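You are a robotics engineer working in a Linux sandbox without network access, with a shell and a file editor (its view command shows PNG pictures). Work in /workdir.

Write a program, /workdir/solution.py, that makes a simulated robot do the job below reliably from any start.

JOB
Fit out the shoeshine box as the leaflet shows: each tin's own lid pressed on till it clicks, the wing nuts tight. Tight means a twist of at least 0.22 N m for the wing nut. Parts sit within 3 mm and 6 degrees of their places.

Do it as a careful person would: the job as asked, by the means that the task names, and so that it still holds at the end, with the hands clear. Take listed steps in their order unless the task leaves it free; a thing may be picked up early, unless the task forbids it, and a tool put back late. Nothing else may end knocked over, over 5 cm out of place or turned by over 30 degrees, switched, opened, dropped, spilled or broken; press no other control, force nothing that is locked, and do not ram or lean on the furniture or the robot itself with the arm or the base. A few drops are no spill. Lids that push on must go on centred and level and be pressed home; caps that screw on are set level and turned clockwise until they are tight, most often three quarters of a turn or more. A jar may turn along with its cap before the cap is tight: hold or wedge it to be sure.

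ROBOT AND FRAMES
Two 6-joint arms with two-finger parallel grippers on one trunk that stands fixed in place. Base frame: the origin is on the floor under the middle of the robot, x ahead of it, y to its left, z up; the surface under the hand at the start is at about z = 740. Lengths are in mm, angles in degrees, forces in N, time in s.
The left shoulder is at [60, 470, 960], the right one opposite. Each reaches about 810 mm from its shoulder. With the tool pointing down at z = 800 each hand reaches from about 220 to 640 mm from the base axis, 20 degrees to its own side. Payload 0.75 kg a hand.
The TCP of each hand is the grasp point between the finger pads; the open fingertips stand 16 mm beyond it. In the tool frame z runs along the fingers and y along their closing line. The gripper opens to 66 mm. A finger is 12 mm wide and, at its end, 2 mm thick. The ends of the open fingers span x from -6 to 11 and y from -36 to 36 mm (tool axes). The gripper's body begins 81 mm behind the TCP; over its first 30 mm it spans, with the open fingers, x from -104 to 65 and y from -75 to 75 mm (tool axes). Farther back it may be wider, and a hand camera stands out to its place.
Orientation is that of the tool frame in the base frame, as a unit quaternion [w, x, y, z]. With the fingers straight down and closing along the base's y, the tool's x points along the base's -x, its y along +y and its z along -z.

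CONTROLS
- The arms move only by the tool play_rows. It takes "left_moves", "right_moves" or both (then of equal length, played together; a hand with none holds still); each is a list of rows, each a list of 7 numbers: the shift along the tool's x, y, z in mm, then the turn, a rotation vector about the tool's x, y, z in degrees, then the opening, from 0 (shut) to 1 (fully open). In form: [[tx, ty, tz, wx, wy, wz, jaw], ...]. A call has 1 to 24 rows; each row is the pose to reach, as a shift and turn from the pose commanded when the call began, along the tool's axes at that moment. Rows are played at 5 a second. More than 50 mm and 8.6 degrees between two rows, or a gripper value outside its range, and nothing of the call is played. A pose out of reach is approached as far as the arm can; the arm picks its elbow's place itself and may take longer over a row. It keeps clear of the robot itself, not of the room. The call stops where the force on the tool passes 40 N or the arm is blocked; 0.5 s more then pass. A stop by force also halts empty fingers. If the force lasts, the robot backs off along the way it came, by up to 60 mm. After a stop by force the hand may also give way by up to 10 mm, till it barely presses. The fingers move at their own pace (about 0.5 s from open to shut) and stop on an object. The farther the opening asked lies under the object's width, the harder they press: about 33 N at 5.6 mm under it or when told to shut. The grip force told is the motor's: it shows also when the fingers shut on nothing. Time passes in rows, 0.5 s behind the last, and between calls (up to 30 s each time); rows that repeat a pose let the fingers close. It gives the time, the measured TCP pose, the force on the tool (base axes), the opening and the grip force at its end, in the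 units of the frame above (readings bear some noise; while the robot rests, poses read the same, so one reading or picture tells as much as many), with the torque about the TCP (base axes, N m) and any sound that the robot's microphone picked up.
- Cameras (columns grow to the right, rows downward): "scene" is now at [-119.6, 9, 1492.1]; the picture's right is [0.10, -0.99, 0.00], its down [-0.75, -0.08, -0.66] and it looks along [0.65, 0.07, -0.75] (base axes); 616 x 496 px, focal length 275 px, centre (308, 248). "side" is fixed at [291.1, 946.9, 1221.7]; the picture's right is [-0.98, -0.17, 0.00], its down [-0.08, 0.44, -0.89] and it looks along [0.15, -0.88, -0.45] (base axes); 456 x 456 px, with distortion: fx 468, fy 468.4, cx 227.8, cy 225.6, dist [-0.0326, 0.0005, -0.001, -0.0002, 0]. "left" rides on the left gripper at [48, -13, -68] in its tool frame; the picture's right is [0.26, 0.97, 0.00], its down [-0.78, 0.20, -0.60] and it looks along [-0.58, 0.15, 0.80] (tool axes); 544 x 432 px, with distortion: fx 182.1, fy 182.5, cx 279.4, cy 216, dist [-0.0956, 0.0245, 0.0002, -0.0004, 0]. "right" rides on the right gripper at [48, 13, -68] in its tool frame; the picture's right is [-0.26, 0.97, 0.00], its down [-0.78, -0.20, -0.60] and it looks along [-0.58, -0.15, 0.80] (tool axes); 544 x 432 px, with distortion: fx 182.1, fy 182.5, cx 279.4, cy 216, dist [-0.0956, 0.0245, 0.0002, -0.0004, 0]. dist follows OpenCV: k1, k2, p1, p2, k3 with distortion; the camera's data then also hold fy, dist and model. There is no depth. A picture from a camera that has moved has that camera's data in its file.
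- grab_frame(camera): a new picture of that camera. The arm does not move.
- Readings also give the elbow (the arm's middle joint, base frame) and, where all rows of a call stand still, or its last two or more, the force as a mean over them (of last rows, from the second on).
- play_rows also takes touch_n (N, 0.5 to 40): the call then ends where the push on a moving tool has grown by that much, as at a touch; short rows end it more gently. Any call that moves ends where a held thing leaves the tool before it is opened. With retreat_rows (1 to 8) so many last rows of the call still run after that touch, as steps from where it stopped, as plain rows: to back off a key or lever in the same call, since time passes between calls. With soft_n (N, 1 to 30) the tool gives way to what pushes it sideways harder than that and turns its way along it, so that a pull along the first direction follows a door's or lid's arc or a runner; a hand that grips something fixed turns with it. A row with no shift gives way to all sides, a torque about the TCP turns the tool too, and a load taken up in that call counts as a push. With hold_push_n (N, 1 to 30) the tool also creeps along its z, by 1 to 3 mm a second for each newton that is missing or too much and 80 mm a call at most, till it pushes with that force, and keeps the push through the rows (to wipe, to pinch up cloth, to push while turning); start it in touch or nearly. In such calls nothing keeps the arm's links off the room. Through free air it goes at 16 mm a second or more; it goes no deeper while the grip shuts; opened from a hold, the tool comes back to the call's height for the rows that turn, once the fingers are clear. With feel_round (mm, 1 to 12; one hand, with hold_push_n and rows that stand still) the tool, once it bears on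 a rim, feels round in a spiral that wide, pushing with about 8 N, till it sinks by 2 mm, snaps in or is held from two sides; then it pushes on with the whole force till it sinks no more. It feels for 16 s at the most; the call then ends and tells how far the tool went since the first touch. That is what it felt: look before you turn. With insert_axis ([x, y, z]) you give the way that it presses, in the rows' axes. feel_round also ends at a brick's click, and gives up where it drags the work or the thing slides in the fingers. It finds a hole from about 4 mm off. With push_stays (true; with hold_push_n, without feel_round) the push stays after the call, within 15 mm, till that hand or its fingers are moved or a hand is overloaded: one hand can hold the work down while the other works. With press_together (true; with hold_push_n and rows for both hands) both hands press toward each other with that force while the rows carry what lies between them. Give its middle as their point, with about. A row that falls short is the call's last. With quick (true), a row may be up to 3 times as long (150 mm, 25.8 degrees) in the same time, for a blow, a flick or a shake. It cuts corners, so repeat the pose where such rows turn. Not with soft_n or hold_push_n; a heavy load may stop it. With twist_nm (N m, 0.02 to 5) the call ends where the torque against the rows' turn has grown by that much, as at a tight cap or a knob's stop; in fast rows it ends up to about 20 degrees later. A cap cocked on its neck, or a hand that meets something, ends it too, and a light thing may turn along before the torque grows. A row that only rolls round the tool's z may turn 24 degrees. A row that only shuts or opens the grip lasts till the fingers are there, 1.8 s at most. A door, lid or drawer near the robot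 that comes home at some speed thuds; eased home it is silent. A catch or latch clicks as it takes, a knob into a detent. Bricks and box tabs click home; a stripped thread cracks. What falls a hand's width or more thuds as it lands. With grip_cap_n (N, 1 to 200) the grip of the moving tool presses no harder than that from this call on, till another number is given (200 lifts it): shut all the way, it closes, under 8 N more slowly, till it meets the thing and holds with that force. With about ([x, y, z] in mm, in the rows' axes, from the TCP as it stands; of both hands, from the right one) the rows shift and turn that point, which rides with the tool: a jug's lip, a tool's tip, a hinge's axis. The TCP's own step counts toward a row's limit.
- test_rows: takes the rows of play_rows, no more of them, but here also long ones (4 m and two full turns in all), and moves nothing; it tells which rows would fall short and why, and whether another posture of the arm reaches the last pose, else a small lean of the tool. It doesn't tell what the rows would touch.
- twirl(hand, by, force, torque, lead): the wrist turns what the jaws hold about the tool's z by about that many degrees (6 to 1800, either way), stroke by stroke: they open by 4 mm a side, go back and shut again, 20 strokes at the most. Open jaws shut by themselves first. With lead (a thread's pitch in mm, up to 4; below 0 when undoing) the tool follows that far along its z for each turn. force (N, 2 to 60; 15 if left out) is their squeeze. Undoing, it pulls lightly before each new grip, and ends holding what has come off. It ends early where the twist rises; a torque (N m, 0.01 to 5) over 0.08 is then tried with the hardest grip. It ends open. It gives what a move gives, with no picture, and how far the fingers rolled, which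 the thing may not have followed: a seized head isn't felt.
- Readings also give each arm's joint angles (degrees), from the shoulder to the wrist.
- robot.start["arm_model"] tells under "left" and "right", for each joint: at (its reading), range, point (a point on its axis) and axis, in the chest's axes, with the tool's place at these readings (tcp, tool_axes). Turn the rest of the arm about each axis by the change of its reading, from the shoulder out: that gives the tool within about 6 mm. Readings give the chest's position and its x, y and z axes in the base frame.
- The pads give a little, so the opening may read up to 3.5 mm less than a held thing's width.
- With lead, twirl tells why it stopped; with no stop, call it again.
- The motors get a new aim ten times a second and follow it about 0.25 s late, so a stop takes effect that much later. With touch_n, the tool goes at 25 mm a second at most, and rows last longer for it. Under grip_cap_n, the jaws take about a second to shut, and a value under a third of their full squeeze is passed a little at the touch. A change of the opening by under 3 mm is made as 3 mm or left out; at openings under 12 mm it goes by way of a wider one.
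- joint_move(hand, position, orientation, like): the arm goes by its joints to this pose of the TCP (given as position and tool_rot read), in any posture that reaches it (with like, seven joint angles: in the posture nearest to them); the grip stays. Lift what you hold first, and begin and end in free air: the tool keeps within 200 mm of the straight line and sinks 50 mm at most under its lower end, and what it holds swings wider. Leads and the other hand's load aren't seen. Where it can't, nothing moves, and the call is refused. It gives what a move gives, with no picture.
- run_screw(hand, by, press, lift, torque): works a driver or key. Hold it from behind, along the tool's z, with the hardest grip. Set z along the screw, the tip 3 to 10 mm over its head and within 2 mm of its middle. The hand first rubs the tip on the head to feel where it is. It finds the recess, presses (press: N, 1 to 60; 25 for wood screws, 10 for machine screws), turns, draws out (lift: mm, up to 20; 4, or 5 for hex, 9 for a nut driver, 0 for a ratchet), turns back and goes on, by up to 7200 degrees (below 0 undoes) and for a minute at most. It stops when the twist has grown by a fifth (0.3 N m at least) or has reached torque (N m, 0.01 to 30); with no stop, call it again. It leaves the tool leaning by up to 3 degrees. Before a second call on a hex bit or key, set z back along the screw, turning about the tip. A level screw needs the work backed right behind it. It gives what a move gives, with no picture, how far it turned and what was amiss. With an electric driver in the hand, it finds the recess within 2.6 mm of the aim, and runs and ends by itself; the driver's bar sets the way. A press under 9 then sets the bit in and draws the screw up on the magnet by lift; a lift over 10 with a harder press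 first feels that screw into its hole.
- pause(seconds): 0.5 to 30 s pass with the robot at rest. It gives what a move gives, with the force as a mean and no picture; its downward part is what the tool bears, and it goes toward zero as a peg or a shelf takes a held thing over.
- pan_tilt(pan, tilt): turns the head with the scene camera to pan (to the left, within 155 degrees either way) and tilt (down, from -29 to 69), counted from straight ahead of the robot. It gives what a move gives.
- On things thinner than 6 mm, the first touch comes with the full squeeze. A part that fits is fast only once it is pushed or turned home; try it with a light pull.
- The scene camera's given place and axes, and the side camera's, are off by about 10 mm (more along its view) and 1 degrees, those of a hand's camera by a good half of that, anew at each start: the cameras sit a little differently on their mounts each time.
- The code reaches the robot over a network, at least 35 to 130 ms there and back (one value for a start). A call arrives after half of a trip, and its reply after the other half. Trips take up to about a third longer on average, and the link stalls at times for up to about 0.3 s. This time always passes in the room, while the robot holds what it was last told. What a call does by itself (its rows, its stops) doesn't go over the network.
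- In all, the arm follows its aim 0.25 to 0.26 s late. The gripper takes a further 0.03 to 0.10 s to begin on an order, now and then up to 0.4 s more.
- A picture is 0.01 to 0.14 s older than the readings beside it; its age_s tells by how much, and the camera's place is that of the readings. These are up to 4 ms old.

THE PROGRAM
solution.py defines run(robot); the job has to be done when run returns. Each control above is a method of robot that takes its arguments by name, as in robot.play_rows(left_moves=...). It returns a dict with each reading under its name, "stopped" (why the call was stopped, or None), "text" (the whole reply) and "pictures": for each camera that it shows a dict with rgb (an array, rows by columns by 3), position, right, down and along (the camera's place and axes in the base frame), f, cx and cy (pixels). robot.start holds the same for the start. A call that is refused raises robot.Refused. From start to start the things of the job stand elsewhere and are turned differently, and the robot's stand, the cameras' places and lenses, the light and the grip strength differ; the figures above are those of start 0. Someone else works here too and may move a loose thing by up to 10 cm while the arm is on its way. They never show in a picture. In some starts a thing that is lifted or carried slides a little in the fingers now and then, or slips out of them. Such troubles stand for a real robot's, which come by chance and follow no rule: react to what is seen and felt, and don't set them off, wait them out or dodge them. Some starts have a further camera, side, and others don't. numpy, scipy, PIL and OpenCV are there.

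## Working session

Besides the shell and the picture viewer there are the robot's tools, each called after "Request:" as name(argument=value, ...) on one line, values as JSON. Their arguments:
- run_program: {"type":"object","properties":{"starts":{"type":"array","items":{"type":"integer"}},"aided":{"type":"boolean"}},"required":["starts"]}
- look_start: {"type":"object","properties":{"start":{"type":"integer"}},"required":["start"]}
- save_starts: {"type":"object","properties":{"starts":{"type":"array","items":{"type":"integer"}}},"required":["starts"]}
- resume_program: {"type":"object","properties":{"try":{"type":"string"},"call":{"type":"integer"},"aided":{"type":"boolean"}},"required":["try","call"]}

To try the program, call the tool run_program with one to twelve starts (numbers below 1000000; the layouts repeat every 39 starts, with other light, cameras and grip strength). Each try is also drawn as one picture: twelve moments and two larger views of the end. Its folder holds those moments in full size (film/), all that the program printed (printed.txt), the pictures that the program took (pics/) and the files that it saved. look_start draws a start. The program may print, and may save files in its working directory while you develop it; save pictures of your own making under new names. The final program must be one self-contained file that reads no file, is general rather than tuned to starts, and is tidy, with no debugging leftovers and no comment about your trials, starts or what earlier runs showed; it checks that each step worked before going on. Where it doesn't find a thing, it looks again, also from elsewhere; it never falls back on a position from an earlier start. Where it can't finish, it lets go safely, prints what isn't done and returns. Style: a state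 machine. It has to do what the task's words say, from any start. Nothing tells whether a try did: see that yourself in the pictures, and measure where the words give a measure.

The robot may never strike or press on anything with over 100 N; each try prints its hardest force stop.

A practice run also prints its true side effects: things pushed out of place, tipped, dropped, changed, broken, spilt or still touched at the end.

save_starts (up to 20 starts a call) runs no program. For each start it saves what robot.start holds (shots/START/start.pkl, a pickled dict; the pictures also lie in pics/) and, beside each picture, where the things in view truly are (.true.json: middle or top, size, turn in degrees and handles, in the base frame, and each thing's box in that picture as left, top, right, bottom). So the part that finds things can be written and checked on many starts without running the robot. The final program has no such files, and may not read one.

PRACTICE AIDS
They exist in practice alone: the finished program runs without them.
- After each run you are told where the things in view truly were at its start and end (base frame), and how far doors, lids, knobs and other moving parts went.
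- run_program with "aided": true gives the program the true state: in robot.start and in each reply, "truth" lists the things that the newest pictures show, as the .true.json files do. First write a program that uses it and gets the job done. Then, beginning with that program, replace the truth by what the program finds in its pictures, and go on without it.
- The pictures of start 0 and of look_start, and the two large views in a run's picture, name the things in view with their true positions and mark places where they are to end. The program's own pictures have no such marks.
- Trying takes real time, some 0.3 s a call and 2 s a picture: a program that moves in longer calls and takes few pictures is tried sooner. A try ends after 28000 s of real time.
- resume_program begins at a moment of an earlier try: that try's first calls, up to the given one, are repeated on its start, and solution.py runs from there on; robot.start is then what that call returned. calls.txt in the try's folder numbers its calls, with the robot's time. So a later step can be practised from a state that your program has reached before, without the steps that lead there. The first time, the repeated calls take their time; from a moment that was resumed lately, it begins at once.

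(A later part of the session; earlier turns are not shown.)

Request:
run_program(starts=[0,41], aided=true)

```text
start 0: the program ran to its end; ended at 122 s after 170 calls; force stops 0; side effects: none; picture: runs/009_start0/film.png
truly, at the start (base frame, mm): shoeshine box middle [513.0, -46.0, 815.0], turned -88.0 degrees; long divider middle [472.0, -276.0, 764.0], turned 15.0 degrees; short divider middle [482.0, -317.0, 764.0], turned 15.0 degrees; short divider middle [493.0, -358.0, 764.0], turned 15.0 degrees; small black polish tin middle [451.0, 471.0, 751.0], turned -126.0 degrees; small brown polish tin middle [297.0, 475.0, 751.0], turned 114.0 degrees; small neutral polish tin middle [361.0, 353.0, 751.0], turned -101.0 degrees; blue-capped bottle middle [574.0, 324.0, 784.0], turned -12.0 degrees; red-capped bottle middle [484.0, 281.0, 784.0], turned 180.0 degrees; round dauber middle [517.0, -557.0, 782.0], turned 79.0 degrees; round dauber middle [588.0, -537.0, 782.0], turned -123.0 degrees; footrest bar middle [301.0, -47.0, 748.0], turned 93.0 degrees; rubber-topped foot pad middle [395.0, -450.0, 760.0], turned 0.0 degrees; black tin lid middle [508.0, 177.0, 745.0], turned 87.0 degrees; brown tin lid middle [707.0, 187.0, 745.0], turned 31.0 degrees; neutral tin lid middle [410.0, 194.0, 745.0], turned -174.0 degrees
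truly, at the end (base frame, mm): shoeshine box middle [513.0, -46.0, 815.0], turned -88.0 degrees; long divider middle [472.0, -276.0, 764.0], turned 15.0 degrees; short divider middle [482.0, -317.0, 764.0], turned 15.0 degrees; short divider middle [493.0, -358.0, 764.0], turned 15.0 degrees; small black polish tin middle [451.0, 471.0, 751.0], turned -126.0 degrees; small brown polish tin middle [297.0, 475.0, 751.0], turned 114.0 degrees; small neutral polish tin middle [361.0, 353.0, 751.0], turned -101.0 degrees; blue-capped bottle middle [574.0, 324.0, 784.0], turned -12.0 degrees; red-capped bottle middle [484.0, 281.0, 784.0], turned 180.0 degrees; round dauber middle [517.0, -557.0, 782.0], turned 79.0 degrees; round dauber middle [588.0, -537.0, 782.0], turned -123.0 degrees; footrest bar middle [301.0, -47.0, 748.0], turned 93.0 degrees; rubber-topped foot pad middle [395.0, -450.0, 760.0], turned 0.0 degrees; black tin lid middle [508.0, 177.0, 745.0], turned 87.0 degrees; brown tin lid middle [707.0, 187.0, 745.0], turned 31.0 degrees; neutral tin lid middle [410.0, 194.0, 745.0], turned -174.0 degrees
.11  0.21] [ 0.79  1.28 -1.25] dq [-0.11 -0.36  0.3   0.71 -0.44 -0.01] band [0.12 0.93 0.48 0.26 0.1  0.38]
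[138] right 0 1 [-0.72 -0.9   1.23  0.11 -0.11  0.11] [-0.66 -1.33  1.14] dq [-0.12  0.01  0.22 -0.16 -0.24 -0.  ] band [0.14 0.91 0.52 0.21 0.1  0.38]
[140] right 0 2 [ 0.    0.7   0.73 -0.13  0.23  0.22] [-0.02  0.7   0.75] dq [-0.06  0.12 -0.03  0.29 -0.11  0.  ] band [0.16 0.91 0.52 0.14 0.1  0.38]
[142] right 1 0 [ 0.71 -1.54 -0.43  0.21 -0.09 -0.47] [ 0.98 -1.5  -0.79] dq [ 0.04 -0.36  0.39 -0.26 -0.04 -0.24] band [0.16 0.84 0.43 0.1  0.1  0.26]
[144] right 1 1 [ 0.13  0.38  1.18 -0.02  0.13 -0.24] [-0.06  0.57  1.01] dq [-0.03  0.12  0.03  0.18 -0.17 -0.28] band [0.16 0.79 0.44 0.1  0.1  0.34]
[146] right 1 2 [-0.99  0.66 -1.01  0.11 -0.23  0.34] [-0.74  0.86 -1.23] dq [ 0.16  0.08 -0.36 -0.3   0.21  0.57] band [0.13 0.82 0.44 0.1  0.1  0.19]
[148] right 2 0 [ 1.    0.13  0.87 -0.02 -0.1  -0.36] [ 1.16 -0.41  0.73] dq [ 0.04 -0.25  0.52  0.04 -0.42 -0.31] band [0.17 0.78 0.33 0.11 0.1  0.12]
[150] right 2 1 [ 0.53 -1.45  1.64  0.08  0.26 -0.25] [ 0.53 -1.41  1.47] dq [-0.19 -0.02  0.33  0.2  -0.12 -0.45] band [0.17 0.77 0.41 0.14 0.12 0.25]
[152] right 2 2 [ 0.12  0.64  0.85 -0.03  0.25 -0.02] [0.06 0.8  0.62] dq [ 0.02  0.2  -0.17  0.16  0.1  -0.11] band [0.17 0.77 0.41 0.2  0.12 0.28]
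[154] right 3 0 [ 0.42 -0.13  0.68  0.08  0.37 -0.13] [ 0.26 -0.11  0.06] dq [-0.03  0.08 -0.1   0.1   0.22 -0.23] band [0.15 0.83 0.45 0.25 0.21 0.2 ]
[156] right 3 1 [ 0.99  0.34  0.39  0.21  0.02 -0.24] [0.85 0.14 0.32] dq [ 0.11 -0.02  0.1  -0.05  0.02 -0.06] band [0.1  0.83 0.45 0.21 0.23 0.2 ]
[158] right 3 2 [ 0.65  1.39 -1.33 -0.6   0.13  0.32] [ 0.56  1.34 -1.65] dq [-0.08 -0.18 -0.05  0.61 -0.    0.07] band [0.1  0.83 0.46 0.1  0.23 0.2 ]
[160] right 4 0 [-0.75 -0.48  0.95  0.21 -0.09 -0.01] [-0.89 -0.7   0.96] dq [-0.07  0.14 -0.01 -0.17 -0.08 -0.04] band [0.1  0.78 0.47 0.1  0.23 0.22]
[162] right 4 1 [ 1.25 -1.89  0.95  0.54  0.61 -0.02] [ 1.2  -2.2   0.79] dq [-0.11  0.06  0.06 -0.05  0.55 -0.07] band [0.1  0.84 0.47 0.11 0.1  0.22]
[164] right 4 2 [-0.82  1.53 -1.78 -0.48 -0.1   0.09] [-1.04  1.4  -2.18] dq [-0.08 -0.11 -0.27  0.33 -0.06 -0.1 ] band [0.1  0.82 0.39 0.11 0.1  0.22]
[165] down [-1.66 -0.87  0.47  0.22 -0.43  0.1 ]
[166] down [ 0.06  0.15 -0.23 -0.03 -0.08 -0.37]
[167] down [ 0.98  1.17 -0.35 -0.16  0.38 -0.27]
[168] down [-0.14 -0.61  0.68  0.09 -0.2  -0.16]
[169] down [ 0.2   0.36 -0.6  -0.15 -0.08  0.27]
calls 171 real 94 cpu 3

start 41: the program ran to its end; ended at 130 s after 170 calls; force stops 0; side effects: none; picture: runs/009_start41/film.png
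truly, at the start (base frame, mm): shoeshine box middle [565.0, -16.0, 815.0], turned 22.0 degrees; long divider middle [541.0, -222.0, 764.0], turned -15.0 degrees; short divider middle [530.0, -263.0, 764.0], turned -15.0 degrees; short divider middle [519.0, -304.0, 764.0], turned -15.0 degrees; small black polish tin middle [531.0, 248.0, 751.0], turned 82.0 degrees; small brown polish tin middle [562.0, 480.0, 751.0], turned 74.0 degrees; small neutral polish tin middle [427.0, 203.0, 751.0], turned 61.0 degrees; blue-capped bottle middle [650.0, 263.0, 784.0], turned 4.0 degrees; red-capped bottle middle [561.0, 177.0, 784.0], turned 162.0 degrees; round dauber middle [314.0, -341.0, 782.0], turned -179.0 degrees; round dauber middle [574.0, -516.0, 782.0], turned -54.0 degrees; footrest bar middle [326.0, 41.0, 748.0], turned -86.0 degrees; rubber-topped foot pad middle [462.0, -400.0, 760.0], turned 0.0 degrees; black tin lid middle [651.0, 367.0, 745.0], turned -112.0 degrees; brown tin lid middle [376.0, 363.0, 745.0], turned -66.0 degrees; neutral tin lid middle [443.0, 478.0, 745.0], turned -14.0 degrees
truly, at the end (base frame, mm): shoeshine box middle [565.0, -16.0, 815.0], turned 22.0 degrees; long divider middle [541.0, -222.0, 764.0], turned -15.0 degrees; short divider middle [530.0, -263.0, 764.0], turned -15.0 degrees; short divider middle [519.0, -304.0, 764.0], turned -15.0 degrees; small black polish tin middle [531.0, 248.0, 751.0], turned 82.0 degrees; small brown polish tin middle [562.0, 480.0, 751.0], turned 74.0 degrees; small neutral polish tin middle [427.0, 203.0, 751.0], turned 61.0 degrees; blue-capped bottle middle [650.0, 263.0, 784.0], turned 4.0 degrees; red-capped bottle middle [561.0, 177.0, 784.0], turned 162.0 degrees;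 round dauber middle [314.0, -341.0, 782.0], turned -179.0 degrees; round dauber middle [574.0, -516.0, 782.0], turned -54.0 degrees; footrest bar middle [326.0, 41.0, 748.0], turned -86.0 degrees; rubber-topped foot pad middle [462.0, -400.0, 760.0], turned 0.0 degrees; black tin lid middle [651.0, 367.0, 745.0], turned -112.0 degrees; brown tin lid middle [376.0, 363.0, 745.0], turned -66.0 degrees; neutral tin lid middle [443.0, 478.0, 745.0], turned -14.0 degrees
 -0.17  0.21] [ 2.51 -0.8  -1.09] dq [-0.09 -0.81  1.03  0.5  -0.69  0.1 ] band [0.16 0.83 0.51 0.19 0.22 0.1 ]
[138] right 0 1 [-0.06  0.96  0.77 -0.   -0.06  0.07] [-0.43  1.41  0.85] dq [ 0.17  0.41 -0.46 -0.14  0.27  0.21] band [0.13 0.79 0.5  0.17 0.22 0.16]
[140] right 0 2 [ 0.13  0.97 -0.13  0.    0.16 -0.17] [-0.09  0.78 -0.04] dq [ 0.07  0.14 -0.23  0.    0.16 -0.09] band [0.15 0.84 0.58 0.14 0.29 0.12]
[142] right 1 0 [ 0.57  0.05  0.05  0.12  0.15 -0.04] [ 0.51 -0.02  0.36] dq [ 0.04  0.02  0.03 -0.01  0.07  0.04] band [0.15 0.84 0.58 0.14 0.35 0.12]
[144] right 1 1 [-1.57  0.93 -2.12 -0.35 -0.18  0.18] [-1.93  1.04 -2.53] dq [-0.12 -0.06 -0.41  0.16 -0.01 -0.03] band [0.15 0.84 0.47 0.14 0.35 0.12]
[146] right 1 2 [ 0.97 -0.25  1.27  0.24  0.15  0.19] [ 0.93 -0.19  1.23] dq [ 0.1   0.04  0.19 -0.11 -0.05  0.31] band [0.12 0.82 0.43 0.12 0.35 0.1 ]
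[148] right 2 0 [ 0.32 -0.52 -0.47  0.12  0.02 -0.38] [ 0.34 -0.67 -0.67] dq [ 0.01 -0.16  0.11 -0.11  0.05 -0.33] band [0.13 0.8  0.43 0.14 0.35 0.1 ]
[150] right 2 1 [-0.52 -0.23  0.1  -0.11  0.04  0.54] [-0.63 -0.15  0.33] dq [-0.1   0.02  0.04  0.09 -0.18  0.38] band [0.13 0.79 0.42 0.11 0.35 0.1 ]
[152] right 2 2 [ 0.42 -1.51  1.18  0.47  0.36 -0.15] [ 0.3  -1.47  1.1 ] dq [-0.05  0.19 -0.07 -0.18  0.4  -0.18] band [0.14 0.79 0.42 0.1  0.22 0.1 ]
[154] right 3 0 [-0.76 -0.41  0.24 -0.22  0.25  0.2 ] [-0.94 -0.31 -0.12] dq [-0.21  0.11 -0.19  0.24  0.11 -0.01] band [0.14 0.82 0.46 0.1  0.24 0.15]
[156] right 3 1 [ 0.81  0.79 -0.43  0.   -0.2  -0.26] [ 0.68  0.71 -0.51] dq [ 0.22 -0.19  0.19 -0.21 -0.22  0.07] band [0.1  0.82 0.46 0.1  0.24 0.15]
[158] right 3 2 [ 1.01  0.49  2.    0.24  0.02 -0.25] [0.63 0.72 2.06] dq [ 0.22  0.16  0.16 -0.23 -0.25  0.03] band [0.16 0.78 0.52 0.16 0.3  0.15]
[160] right 4 0 [ 0.15 -0.27 -2.09 -0.   -0.21 -0.38] [ 0.02 -0.07 -2.45] dq [ 0.06 -0.32 -0.01 -0.14  0.07 -0.24] band [0.18 0.7  0.52 0.2  0.27 0.15]
[162] right 4 1 [-1.49  1.31  0.27 -0.23 -0.42  0.44] [-1.89  1.11  0.42] dq [ 0.02  0.05  0.01 -0.13 -0.65  0.51] band [0.18 0.67 0.52 0.2  0.12 0.1 ]
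[164] right 4 2 [ 0.52  0.34 -0.09  0.01  0.25  0.09] [ 0.43  0.28 -0.14] dq [ 0.05  0.03 -0.08  0.03  0.16  0.1 ] band [0.18 0.7  0.52 0.2  0.1  0.11]
[165] down [ 0.41 -0.98  1.44  0.25  0.23 -0.46]
[166] down [1.   1.41 1.01 0.14 0.13 0.02]
[167] down [-0.65  0.27 -0.43 -0.09 -0.11  0.04]
[168] down [ 0.03 -0.64 -0.53 -0.09 -0.11  0.06]
[169] down [-0.28 -0.22 -0.45 -0.06 -0.02  0.14]
calls 171 real 95 cpu 3
```

```bash
cd /workdir && ls -la . src exp tmp runs | head -120 && wc -l src/*.py
```

```text
.:
total 104
drwxr-xr-x 10 agent agent  4096 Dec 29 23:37 .
drwxr-xr-x 22 root  root   4096 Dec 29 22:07 ..
drwxr-xr-x  2 agent agent  4096 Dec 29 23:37 __pycache__
-rwxr-xr-x  1 agent agent   161 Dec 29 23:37 build.sh
-rw-r--r--  1 agent agent  3112 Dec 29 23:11 dev.py
drwxr-xr-x  2 agent agent  4096 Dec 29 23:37 exp
drwxr-xr-x  2 agent agent  4096 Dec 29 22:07 pics
-rwxr-xr-x  1 agent agent   114 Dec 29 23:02 py
drwxr-xr-x 21 agent agent  4096 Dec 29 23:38 runs
drwxr-xr-x 41 agent agent  4096 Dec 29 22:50 shots
-rw-r--r--  1 agent agent 45546 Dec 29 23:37 solution.py
drwxr-xr-x  2 agent agent  4096 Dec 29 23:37 src
drwxr-xr-x  3 agent agent  4096 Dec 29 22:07 start0
drwxr-xr-x  2 agent agent  4096 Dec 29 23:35 tmp

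exp:
total 28
drwxr-xr-x  2 agent agent 4096 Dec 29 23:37 .
drwxr-xr-x 10 agent agent 4096 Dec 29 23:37 ..
-rw-r--r--  1 agent agent 1571 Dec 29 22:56 e1.py
-rw-r--r--  1 agent agent 1399 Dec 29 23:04 e2.py
-rw-r--r--  1 agent agent  662 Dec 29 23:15 e3.py
-rw-r--r--  1 agent agent 1723 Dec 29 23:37 e4.py
-rw-r--r--  1 agent agent 2063 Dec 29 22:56 lib0.py

runs:
total 84
drwxr-xr-x 21 agent agent 4096 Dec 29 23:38 .
drwxr-xr-x 10 agent agent 4096 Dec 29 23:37 ..
drwxr-xr-x  3 agent agent 4096 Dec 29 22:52 003_start13
drwxr-xr-x  4 agent agent 4096 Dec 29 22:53 004_start0
drwxr-xr-x  4 agent agent 4096 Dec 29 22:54 005_start0
drwxr-xr-x  4 agent agent 4096 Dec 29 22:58 006_start0
drwxr-xr-x  4 agent agent 4096 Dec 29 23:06 007_start0
drwxr-xr-x  4 agent agent 4096 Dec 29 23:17 008_start40
drwxr-xr-x  4 agent agent 4096 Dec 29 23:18 008_start41
drwxr-xr-x  4 agent agent 4096 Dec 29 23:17 008_start42
drwxr-xr-x  4 agent agent 4096 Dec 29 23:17 008_start43
drwxr-xr-x  4 agent agent 4096 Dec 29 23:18 008_start44
drwxr-xr-x  4 agent agent 4096 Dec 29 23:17 008_start45
drwxr-xr-x  4 agent agent 4096 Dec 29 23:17 008_start46
drwxr-xr-x  4 agent agent 4096 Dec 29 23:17 008_start47
drwxr-xr-x  4 agent agent 4096 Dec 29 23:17 008_start48
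drwxr-xr-x  4 agent agent 4096 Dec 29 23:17 008_start49
drwxr-xr-x  4 agent agent 4096 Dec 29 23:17 008_start50
drwxr-xr-x  4 agent agent 4096 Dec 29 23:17 008_start52
drwxr-xr-x  4 agent agent 4096 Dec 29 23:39 009_start0
drwxr-xr-x  4 agent agent 4096 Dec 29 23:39 009_start41

src:
total 64
drwxr-xr-x  2 agent agent  4096 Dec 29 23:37 .
drwxr-xr-x 10 agent agent  4096 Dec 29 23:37 ..
-rw-r--r--  1 agent agent  4544 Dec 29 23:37 a_geo.py
-rw-r--r--  1 agent agent 15029 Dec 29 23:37 b_vision.py
-rw-r--r--  1 agent agent  2810 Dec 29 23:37 c_filter.py
-rw-r--r--  1 agent agent  8534 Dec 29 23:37 d_shapes.py
-rw-r--r--  1 agent agent 11132 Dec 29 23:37 e_cell.py
-rw-r--r--  1 agent agent  1774 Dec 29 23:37 z_dev.py

tmp:
total 139372
drwxr-xr-x  2 agent agent      4096 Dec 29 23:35 .
drwxr-xr-x 10 agent agent      4096 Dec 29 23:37 ..
-rw-r--r--  1 agent agent   2520341 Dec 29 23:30 a.png
-rw-r--r--  1 agent agent   3060487 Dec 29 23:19 b.png
-rw-r--r--  1 agent agent      1211 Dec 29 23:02 b0.py
-rw-r--r--  1 agent agent       502 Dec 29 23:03 b2.py
-rw-r--r--  1 agent agent      1192 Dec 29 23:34 b3.py
-rw-r--r--  1 agent agent      1221 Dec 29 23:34 b4.py
-rw-r--r--  1 agent agent       560 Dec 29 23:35 b5.py
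-rw-r--r--  1 agent agent      2808 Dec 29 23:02 boxm.py
-rw-r--r--  1 agent agent    249297 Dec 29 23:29 cam_006.pkl
-rw-r--r--  1 agent agent    112492 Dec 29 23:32 cam_008_start40.pkl
-rw-r--r--  1 agent agent    112142 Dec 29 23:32 cam_008_start41.pkl
-rw-r--r--  1 agent agent    108936 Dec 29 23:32 cam_008_start42.pkl
-rw-r--r--  1 agent agent    109285 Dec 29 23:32 cam_008_start43.pkl
-rw-r--r--  1 agent agent    112567 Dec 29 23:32 cam_008_start44.pkl
-rw-r--r--  1 agent agent    109036 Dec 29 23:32 cam_008_start45.pkl
-rw-r--r--  1 agent agent    109010 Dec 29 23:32 cam_008_start46.pkl
-rw-r--r--  1 agent agent    112442 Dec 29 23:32 cam_008_start47.pkl
-rw-r--r--  1 agent agent    112342 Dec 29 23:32 cam_008_start48.pkl
-rw-r--r--  1 agent agent    112667 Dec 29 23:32 cam_008_start49.pkl
-rw-r--r--  1 agent agent    108961 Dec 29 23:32 cam_008_start50.pkl
-rw-r--r--  1 agent agent    109136 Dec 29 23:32 cam_008_start52.pkl
-rw-r--r--  1 agent agent       703 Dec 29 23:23 crops.py
-rw-r--r--  1 agent agent      1391 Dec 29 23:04 e1.py
-rw-r--r--  1 agent agent      3551 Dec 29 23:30 f2.py
-rw-r--r--  1 agent agent      2866 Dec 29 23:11 fing.py
-rw-r--r--  1 agent agent       631 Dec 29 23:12 fp.pkl
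-rw-r--r--  1 agent agent       635 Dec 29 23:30 fp2.pkl
-rw-r--r--  1 agent agent      1500 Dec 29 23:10 g1.py
-rw-r--r--  1 agent agent      1185 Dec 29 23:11 g2.py
-rw-r--r--  1 agent agent 135389569 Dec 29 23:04 items2.pkl
-rw-r--r--  1 agent agent       838 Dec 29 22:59 j.py
-rw-r--r--  1 agent agent       360 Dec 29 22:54 l.py
-rw-r--r--  1 agent agent       476 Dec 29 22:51 m.py
-rw-r--r--  1 agent agent      1251 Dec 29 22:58 mont.py
-rw-r--r--  1 agent agent       874 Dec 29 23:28 o.txt
-rw-r--r--  1 agent agent       961 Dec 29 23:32 par.pkl
-rw-r--r--  1 agent agent      4824 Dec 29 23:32 parts.py
-rw-r--r--  1 agent agent       987 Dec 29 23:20 r1.py
-rw-r--r--  1 agent agent      2080 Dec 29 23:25 s1.py
-rw-r--r--  1 agent agent      2122 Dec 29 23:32 s2.py
-rw-r--r--  1 agent agent      2339 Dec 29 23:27 s3.py
-rw-r--r--  1 agent agent      2014 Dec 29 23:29 s4.py
-rw-r--r--  1 agent agent       988 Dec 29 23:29 s5.py
-rw-r--r--  1 agent agent      1064 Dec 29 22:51 t.py
-rw-r--r--  1 agent agent       967 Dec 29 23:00 zoom.py
  160 src/a_geo.py
  301 src/b_vision.py
   82 src/c_filter.py
  216 src/d_shapes.py
  251 src/e_cell.py
   36 src/z_dev.py
 1046 total
```

```bash
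cd /workdir && cat src/a_geo.py src/e_cell.py
```

```text
import functools
import math

import cv2
import numpy as np
from scipy.spatial import ConvexHull
from scipy.spatial.transform import Rotation

# ---------------------------------------------------------------- rigid motions

EX, EY, EZ = np.eye(3)
DOWN = np.diag([-1.0, 1.0, -1.0])


def vec(*values):
    return np.array(values, float)


def norm(v):
    return float(np.linalg.norm(v))


def unit(v):
    return np.asarray(v, float) / max(norm(v), 1e-12)


def wrap(angle, period=360.0):
    return (angle + period / 2) % period - period / 2


def rx(angle):
    c, s = math.cos(math.radians(angle)), math.sin(math.radians(angle))
    return np.array([[1, 0, 0], [0, c, -s], [0, s, c]])


def ry(angle):
    c, s = math.cos(math.radians(angle)), math.sin(math.radians(angle))
    return np.array([[c, 0, s], [0, 1, 0], [-s, 0, c]])


def rz(angle):
    c, s = math.cos(math.radians(angle)), math.sin(math.radians(angle))
    return np.array([[c, -s, 0], [s, c, 0], [0, 0, 1]])


def turn(rotvec):
    """The matrix of a rotation vector given in degrees."""
    return cv2.Rodrigues(np.radians(np.asarray(rotvec, float)))[0]


def rotvec(R):
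    """The rotation vector of a matrix, in degrees."""
    return Rotation.from_matrix(R[:3, :3]).as_rotvec(degrees=True)


def pose(p=(0, 0, 0), R=None):
    T = np.eye(4)
    T[:3, 3] = p
    if R is not None:
        T[:3, :3] = R
    return T


def flat(x, y, z, yaw=0.0):
    return pose((x, y, z), rz(yaw))


def inv(T):
    return pose(-T[:3, :3].T @ T[:3, 3], T[:3, :3].T)


def at(T, points):
    return np.asarray(points, float) @ T[:3, :3].T + T[:3, 3]


def shifted(T, by):
    return pose(T[:3, 3] + by, T[:3, :3])


def raised(T, height):
    return shifted(T, EZ * height)


def yaw_of(T):
    return math.degrees(math.atan2(T[1, 0], T[0, 0]))


def tilt_of(T):
    return math.degrees(math.acos(min(1.0, max(-1.0, T[2, 2]))))


def step(d):
    """The small motion (shift in mm, turn in degrees) as a pose."""
    return pose(d[:3], turn(d[3:]))


def unstep(T):
    return np.r_[T[:3, 3], rotvec(T)]


def blend(A, B, share):
    return A @ step(unstep(inv(A) @ B) * share)


def skew(v):
    return np.array([[0, -v[2], v[1]], [v[2], 0, -v[0]], [-v[1], v[0], 0]])


# ---------------------------------------------------------------- arm kinematics

SIDE = {"left": -1.0, "right": 1.0}
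SHOULDER = {"left": vec(60, 470, 960), "right": vec(60, -470, 960)}
UPPER_ARM, ELBOW_BEND, FOREARM, HAND = 305.85, 11.23, 300.0, 199.7
FLANGE = np.array([[0.0, 0, 1], [0, 1, 0], [-1, 0, 0]])
JOINT_LOW = vec(-172, -100, 20, -170, -100, -170)
JOINT_HIGH = vec(172, 68, 170, 170, 122, 170)


def arm_chain(hand, q):
    """Tool pose, joint points and joint axes at the six joint angles q."""
    s = SIDE[hand]
    base = rz(s * q[0])
    elbow = SHOULDER[hand] + base @ ry(q[1] + ELBOW_BEND) @ EZ * UPPER_ARM
    fore = base @ ry(q[1] + q[2] - 90)
    wrist = elbow + fore[:, 0] * FOREARM
    rolled = fore @ rx(s * q[3])
    bent = rolled @ ry(q[4])
    tool = pose(wrist + bent[:, 0] * HAND, bent @ rx(s * q[5]) @ FLANGE)
    points = np.array([SHOULDER[hand], SHOULDER[hand], elbow, wrist, wrist, wrist])
    axes = np.array([s * EZ, base[:, 1], base[:, 1], s * fore[:, 0], rolled[:, 1], s * bent[:, 0]])
    return tool, points, axes


def forward(hand, q):
    return arm_chain(hand, q)[0]


def jacobian(hand, q):
    """Shift (mm) and turn (degrees) of the tool, in base axes, for a degree of each joint."""
    tool, points, axes = arm_chain(hand, q)
    return np.vstack([np.cross(axes, tool[:3, 3] - points).T * math.pi / 180, axes.T])


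def joints_for(hand, T):
    """Joint angles (elbow up, wrist bent down) for a tool pose; None beyond the arm's length."""
    s = SIDE[hand]
    w = T[:3, 3] - T[:3, 2] * HAND - SHOULDER[hand]
    length = norm(w)
    if not 60 < length < UPPER_ARM + FOREARM:
        return None
    heading = math.degrees(math.atan2(w[1], w[0]))
    bend = math.degrees(math.acos((length ** 2 - UPPER_ARM ** 2 - FOREARM ** 2) / (2 * UPPER_ARM * FOREARM)))
    lift = math.degrees(math.acos((length ** 2 + UPPER_ARM ** 2 - FOREARM ** 2) / (2 * UPPER_ARM * length)))
    q1 = math.degrees(math.atan2(math.hypot(w[0], w[1]), w[2])) - lift - ELBOW_BEND
    q2 = bend + ELBOW_BEND
    M = (rz(heading) @ ry(q1 + q2 - 90)).T @ T[:3, :3] @ FLANGE.T
    q4 = math.degrees(math.acos(min(1.0, max(-1.0, M[0, 0]))))
    q3 = math.degrees(math.atan2(M[1, 0], -M[2, 0]))
    q5 = math.degrees(math.atan2(M[0, 1], M[0, 2]))
    return vec(s * heading, q1, q2, s * q3, q4, s * q5)


# ---------------------------------------------------------------- the arms, the things and looking at them

FULL_OPENING = 66.0
FLAT = 0.02


class Thing:
    """A thing's pose: on the table, in a hand or in the box, whichever is its parent."""

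    def __init__(self, cell, name, kind, colour=None):
        self.filter, self.name, self.kind, self.colour = cell.filter, name, kind, colour
        self.shape, self.parent, self.local = SHAPES[kind], None, None
        self.part = self.filter.enrol(self, np.zeros(6))

    def correct(self, change):
        if self.local is not None:
            self.local = self.local @ step(change)

    def put(self, parent, local, *deviations):
        self.parent, self.local = parent, local
        self.filter.fade(self.part, 0.0)
        self.filter.loosen(self.part, *deviations)

    @property
    def known(self):
        return self.local is not None

    @property
    def T(self):
        return self.parent.T @ self.local if self.parent else self.local

    def frame(self):
        return (self.parent.frame() if self.parent else self.filter.origin()).then(self.local, self.part)


class Mount:
    """Where a camera truly sits in the frame that carries it."""

    def __init__(self, cell, local, *deviations):
        self.local, self.part = local, cell.filter.enrol(self, *deviations)

    def correct(self, change):
        self.local = self.local @ step(change)


class Arm:
    """One arm: the errors of its readings, the slack of its joints, and its moves."""

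    DRIFT = vec(0.05, 0.08, 0.08, 0.15, 0.15, 0.15)

    def __init__(self, cell, hand):
        self.cell, self.hand, self.filter = cell, hand, cell.filter
        start = cell.robot.start
        self.take_readings(start)
        self.opening, self.held = FULL_OPENING, None
        self.band = vec(0.25, 0.65, 0.6, 0.75, 0.38, 0.45)
        self.slack = joints_for(hand, pose(self.read[:3, 3] + 6.5 * EZ, DOWN)) - self.q
        self.heading = np.zeros(6)
        self.offsets, self.drift = np.zeros(6), np.zeros(6)
        self.part = self.filter.enrol(self, (0.8, 0.6, 0.7, 2.2, 1.9, 2.8), self.DRIFT)
        self.base = Mount(cell, pose(SHOULDER[hand]), (6, 3, 2, 0.3, 0.3, 0.01))
        self.camera_read = inv(self.read) @ View(start["pictures"][hand]).read
        self.camera = Mount(cell, self.camera_read, (3.5, 3.5, 5.5, 0.4, 0.4, 0.4))

    def take_readings(self, reply):
        w, x, y, z = reply[self.hand + "_tool_rot"]
        self.locate(pose(reply[self.hand + "_position"], Rotation.from_quat([x, y, z, w]).as_matrix()))
        self.width = reply[self.hand + "_gripper_width"]
        self.force = vec(*reply[self.hand + "_wrist_force"])

    def locate(self, read):
        self.read, self.q = read, joints_for(self.hand, read)

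    def correct(self, change):
        self.offsets, self.drift = self.offsets + change[:6], self.drift + change[6:]

    def tool_at(self, q):
        """The tool's true pose when the joints read q."""
        return self.base.local @ pose(-SHOULDER[self.hand]) @ forward(self.hand, q + self.offsets + self.drift)

    @property
    def T(self):
        return self.tool_at(self.q)

    def frame(self):
        q = self.q + self.offsets + self.drift
        tool, slopes = forward(self.hand, q), jacobian(self.hand, q)
        frame = self.filter.origin().then(self.base.local, self.base.part).then(pose(-SHOULDER[self.hand]) @ tool)
        frame.slope[:, self.part] += np.tile(np.vstack([tool[:3, :3].T @ slopes[:3], tool[:3, :3].T @ slopes[3:]]), 2)
        return frame

    def camera_frame(self):
        return self.frame().then(self.camera.local, self.camera.part)

    def joints(self, T):
        """The readings at which the tool truly has the pose T; None where the arm can't get there."""
        q = joints_for(self.hand, pose(SHOULDER[self.hand]) @ inv(self.base.local) @ T)
        if q is None:
            return None
        q = q - self.offsets - self.drift
        return q if (q > JOINT_LOW).all() and (q < JOINT_HIGH).all() else None

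    def bodies(self, q=None, opening=None):
        """The shapes of fingers, hand, forearm and upper arm with their poses."""
        q = self.q if q is None else q
        tool, points = self.tool_at(q), arm_chain(self.hand, q + self.offsets)[1]
        opening = self.width if opening is None else opening
        return [(fingers_shape(round(max(opening, 0))), tool), (HAND_SHAPE, tool),
                (FOREARM_SHAPE, pointing(points[2], points[3])), (UPPER_ARM_SHAPE, pointing(points[1], points[2]))]

    def rows(self, path, opening):
        """Rows that take the joints along path: each joint is led by its slack, the way it has to go."""
        begin = inv(forward(self.hand, self.q + self.slack))
        here, slack, heading, rows = self.q.copy(), self.slack.copy(), np.zeros(6), []
        for q in path:
            moving = np.abs(q - here) > 0.025
            heading[moving] = np.sign(q - here)[moving]
            slack[moving], here[moving] = (heading * self.band)[moving], q[moving]
            rows.append(np.r_[unstep(begin @ forward(self.hand, here + slack)), opening / FULL_OPENING].tolist())
        return rows, here + slack, heading

    def arrived(self, reply, aim, heading, free):
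        """Take in the readings after a move and learn from them how far each joint trails its aim."""
        before = self.q
        self.take_readings(reply)
        went, self.slack = self.q - before, aim - self.q
        if free:
            moved = (went * heading > 0.06) | (np.abs(went) > 1.0)
            turned = (heading * self.heading < 0) & (np.abs(went) < 2.0)
            beyond = self.slack * heading - self.band
            learn = turned & (moved | (beyond > 0))
            self.band[learn] = np.clip(self.band + 0.3 * beyond, 0.1, 1.3)[learn]
            self.slack[moved], self.heading[moved] = (heading * self.band)[moved], heading[moved]
        else:
            self.heading[:] = 0
        keep = math.exp(-norm(went) / 40 - 0.01)
        drift = slice(self.part.start + 6, self.part.stop)
        self.drift *= keep
        self.filter.fade(drift, keep)
        self.filter.loosen(drift, self.DRIFT * math.sqrt(1 - keep ** 2))

    def follow(self, path, opening=None, free=True, **options):
        return self.cell.play({self: (path, self.opening if opening is None else opening)}, free, **options)

    def line(self, T, pace=20.0, start=None):
        """Joint readings along the straight way to T, about pace mm apart; None where it leaves the reach."""
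        start = self.T if start is None else start
        way, twist = T[:3, 3] - start[:3, 3], rotvec(start[:3, :3].T @ T[:3, :3])
        count = max(1, math.ceil(norm(way) / pace), math.ceil(norm(twist) / min(6.0, pace)))
        path = [self.joints(pose(start[:3, 3] + way * share, start[:3, :3] @ turn(twist * share)))
                for share in np.arange(1, count + 1) / count]
        return None if any(q is None for q in path) else path

    def go(self, T, pace=20.0, opening=None, free=True, **options):
        path = self.line(T, pace)
        if path is None:
            raise Trouble(f"the {self.hand} arm can't reach there")
        return self.follow(path, opening, free, **options)

    def grip(self, opening, **options):
        return self.follow([self.q] * 2, opening, False, **options)


def pointing(start, end):
    z = unit(end - start)
    x = unit(np.cross(z, EY + 0.01 * EX))
    return pose(start, np.column_stack([x, np.cross(z, x), z]))


class Trouble(Exception):
    """A step did not go as planned."""


class Cell:
    """The robot and everything that is known about the things before it."""

    def __init__(self, robot):
        self.robot, self.filter = robot, Filter()
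        self.arms = {hand: Arm(self, hand) for hand in SIDE}
        self.head = Mount(self, np.eye(4), (8, 8, 12, 1, 1, 1))
        self.things = []

    def add(self, name, kind, colour=None):
        self.things.append(Thing(self, name, kind, colour))
        return self.things[-1]

    def play(self, moves, free=True, **options):
        """Play equally long paths on one or both arms; moves maps an arm to its path and opening."""
        length = len(next(iter(moves.values()))[0])
        for first in range(0, length, 24):
            plans = {arm: arm.rows(path[first:first + 24], opening) for arm, (path, opening) in moves.items()}
            reply = self.robot.play_rows(**{arm.hand + "_moves": plan[0] for arm, plan in plans.items()}, **options)
            for arm, (_, aim, heading) in plans.items():
                arm.opening = moves[arm][1]
                arm.arrived(reply, aim, heading, free and not reply["stopped"])
            if reply["stopped"]:
                break
        return reply

    def picture(self, arm=None):
        """A new picture from a hand's camera or the head's, with a function that gives the camera's frame."""
        name = arm.hand if arm else "scene"
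        view = View(self.robot.grab_frame(camera=name)["pictures"][name])
        view.arm = arm
        if arm:
            before = arm.q
            arm.locate(view.read @ inv(arm.camera_read))
            arm.slack += before - arm.q
            view.frame = arm.camera_frame
        else:
            view.frame = lambda: self.filter.origin().then(view.read).then(self.head.local, self.head.part)
        return view

    def screens(self, view, but=None):
        """All that may hide something in a view, in the camera's frame."""
        back, found = inv(view.frame().T), []
        for arm in self.arms.values():
            if arm is view.arm:
                found.append((arm.bodies()[0][0], back @ arm.T, 0.7))
            else:
                found += [(shape, back @ T, 6.0) for shape, T in arm.bodies()]
        return found + [(t.shape, back @ t.T, 0.3) for t in self.things if t.known and t is not but]

    def measure(self, view, thing, least=0.5):
        """Fit a thing in a view and take the fit in if it is good. Gives the fit, or None if too little shows."""
        def predict():
            return thing.frame().seen_from(view.frame())
        frame = predict()
        fit = fit_shape(view, thing.shape, frame.T, self.filter.spread(frame), self.screens(view, thing))
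        if fit is None or fit.amount < 5:
            return None
        if fit.score > least:
            distance = norm(at(fit.T, thing.shape.middle))
            self.filter.observe(predict, fit, variances([0.08 + distance / 1500] * 3, [0.06] * 3))
        return fit

    def measure_fingers(self, view):
        """Find the camera's place on its mount from the fingers in its picture."""
        def predict():
            return view.arm.frame().seen_from(view.frame())
        frame = predict()
        fit = fit_shape(view, finger_edges(view.arm.width), frame.T, self.filter.spread(frame), good=0.78)
        if fit and fit.score > 0.66:
            self.filter.observe(predict, fit, variances([0.35] * 3, [0.15] * 3))
        return fit

    def look(self, arm, *things):
        view = self.picture(arm)
        return [self.measure(view, thing) for thing in things]
```

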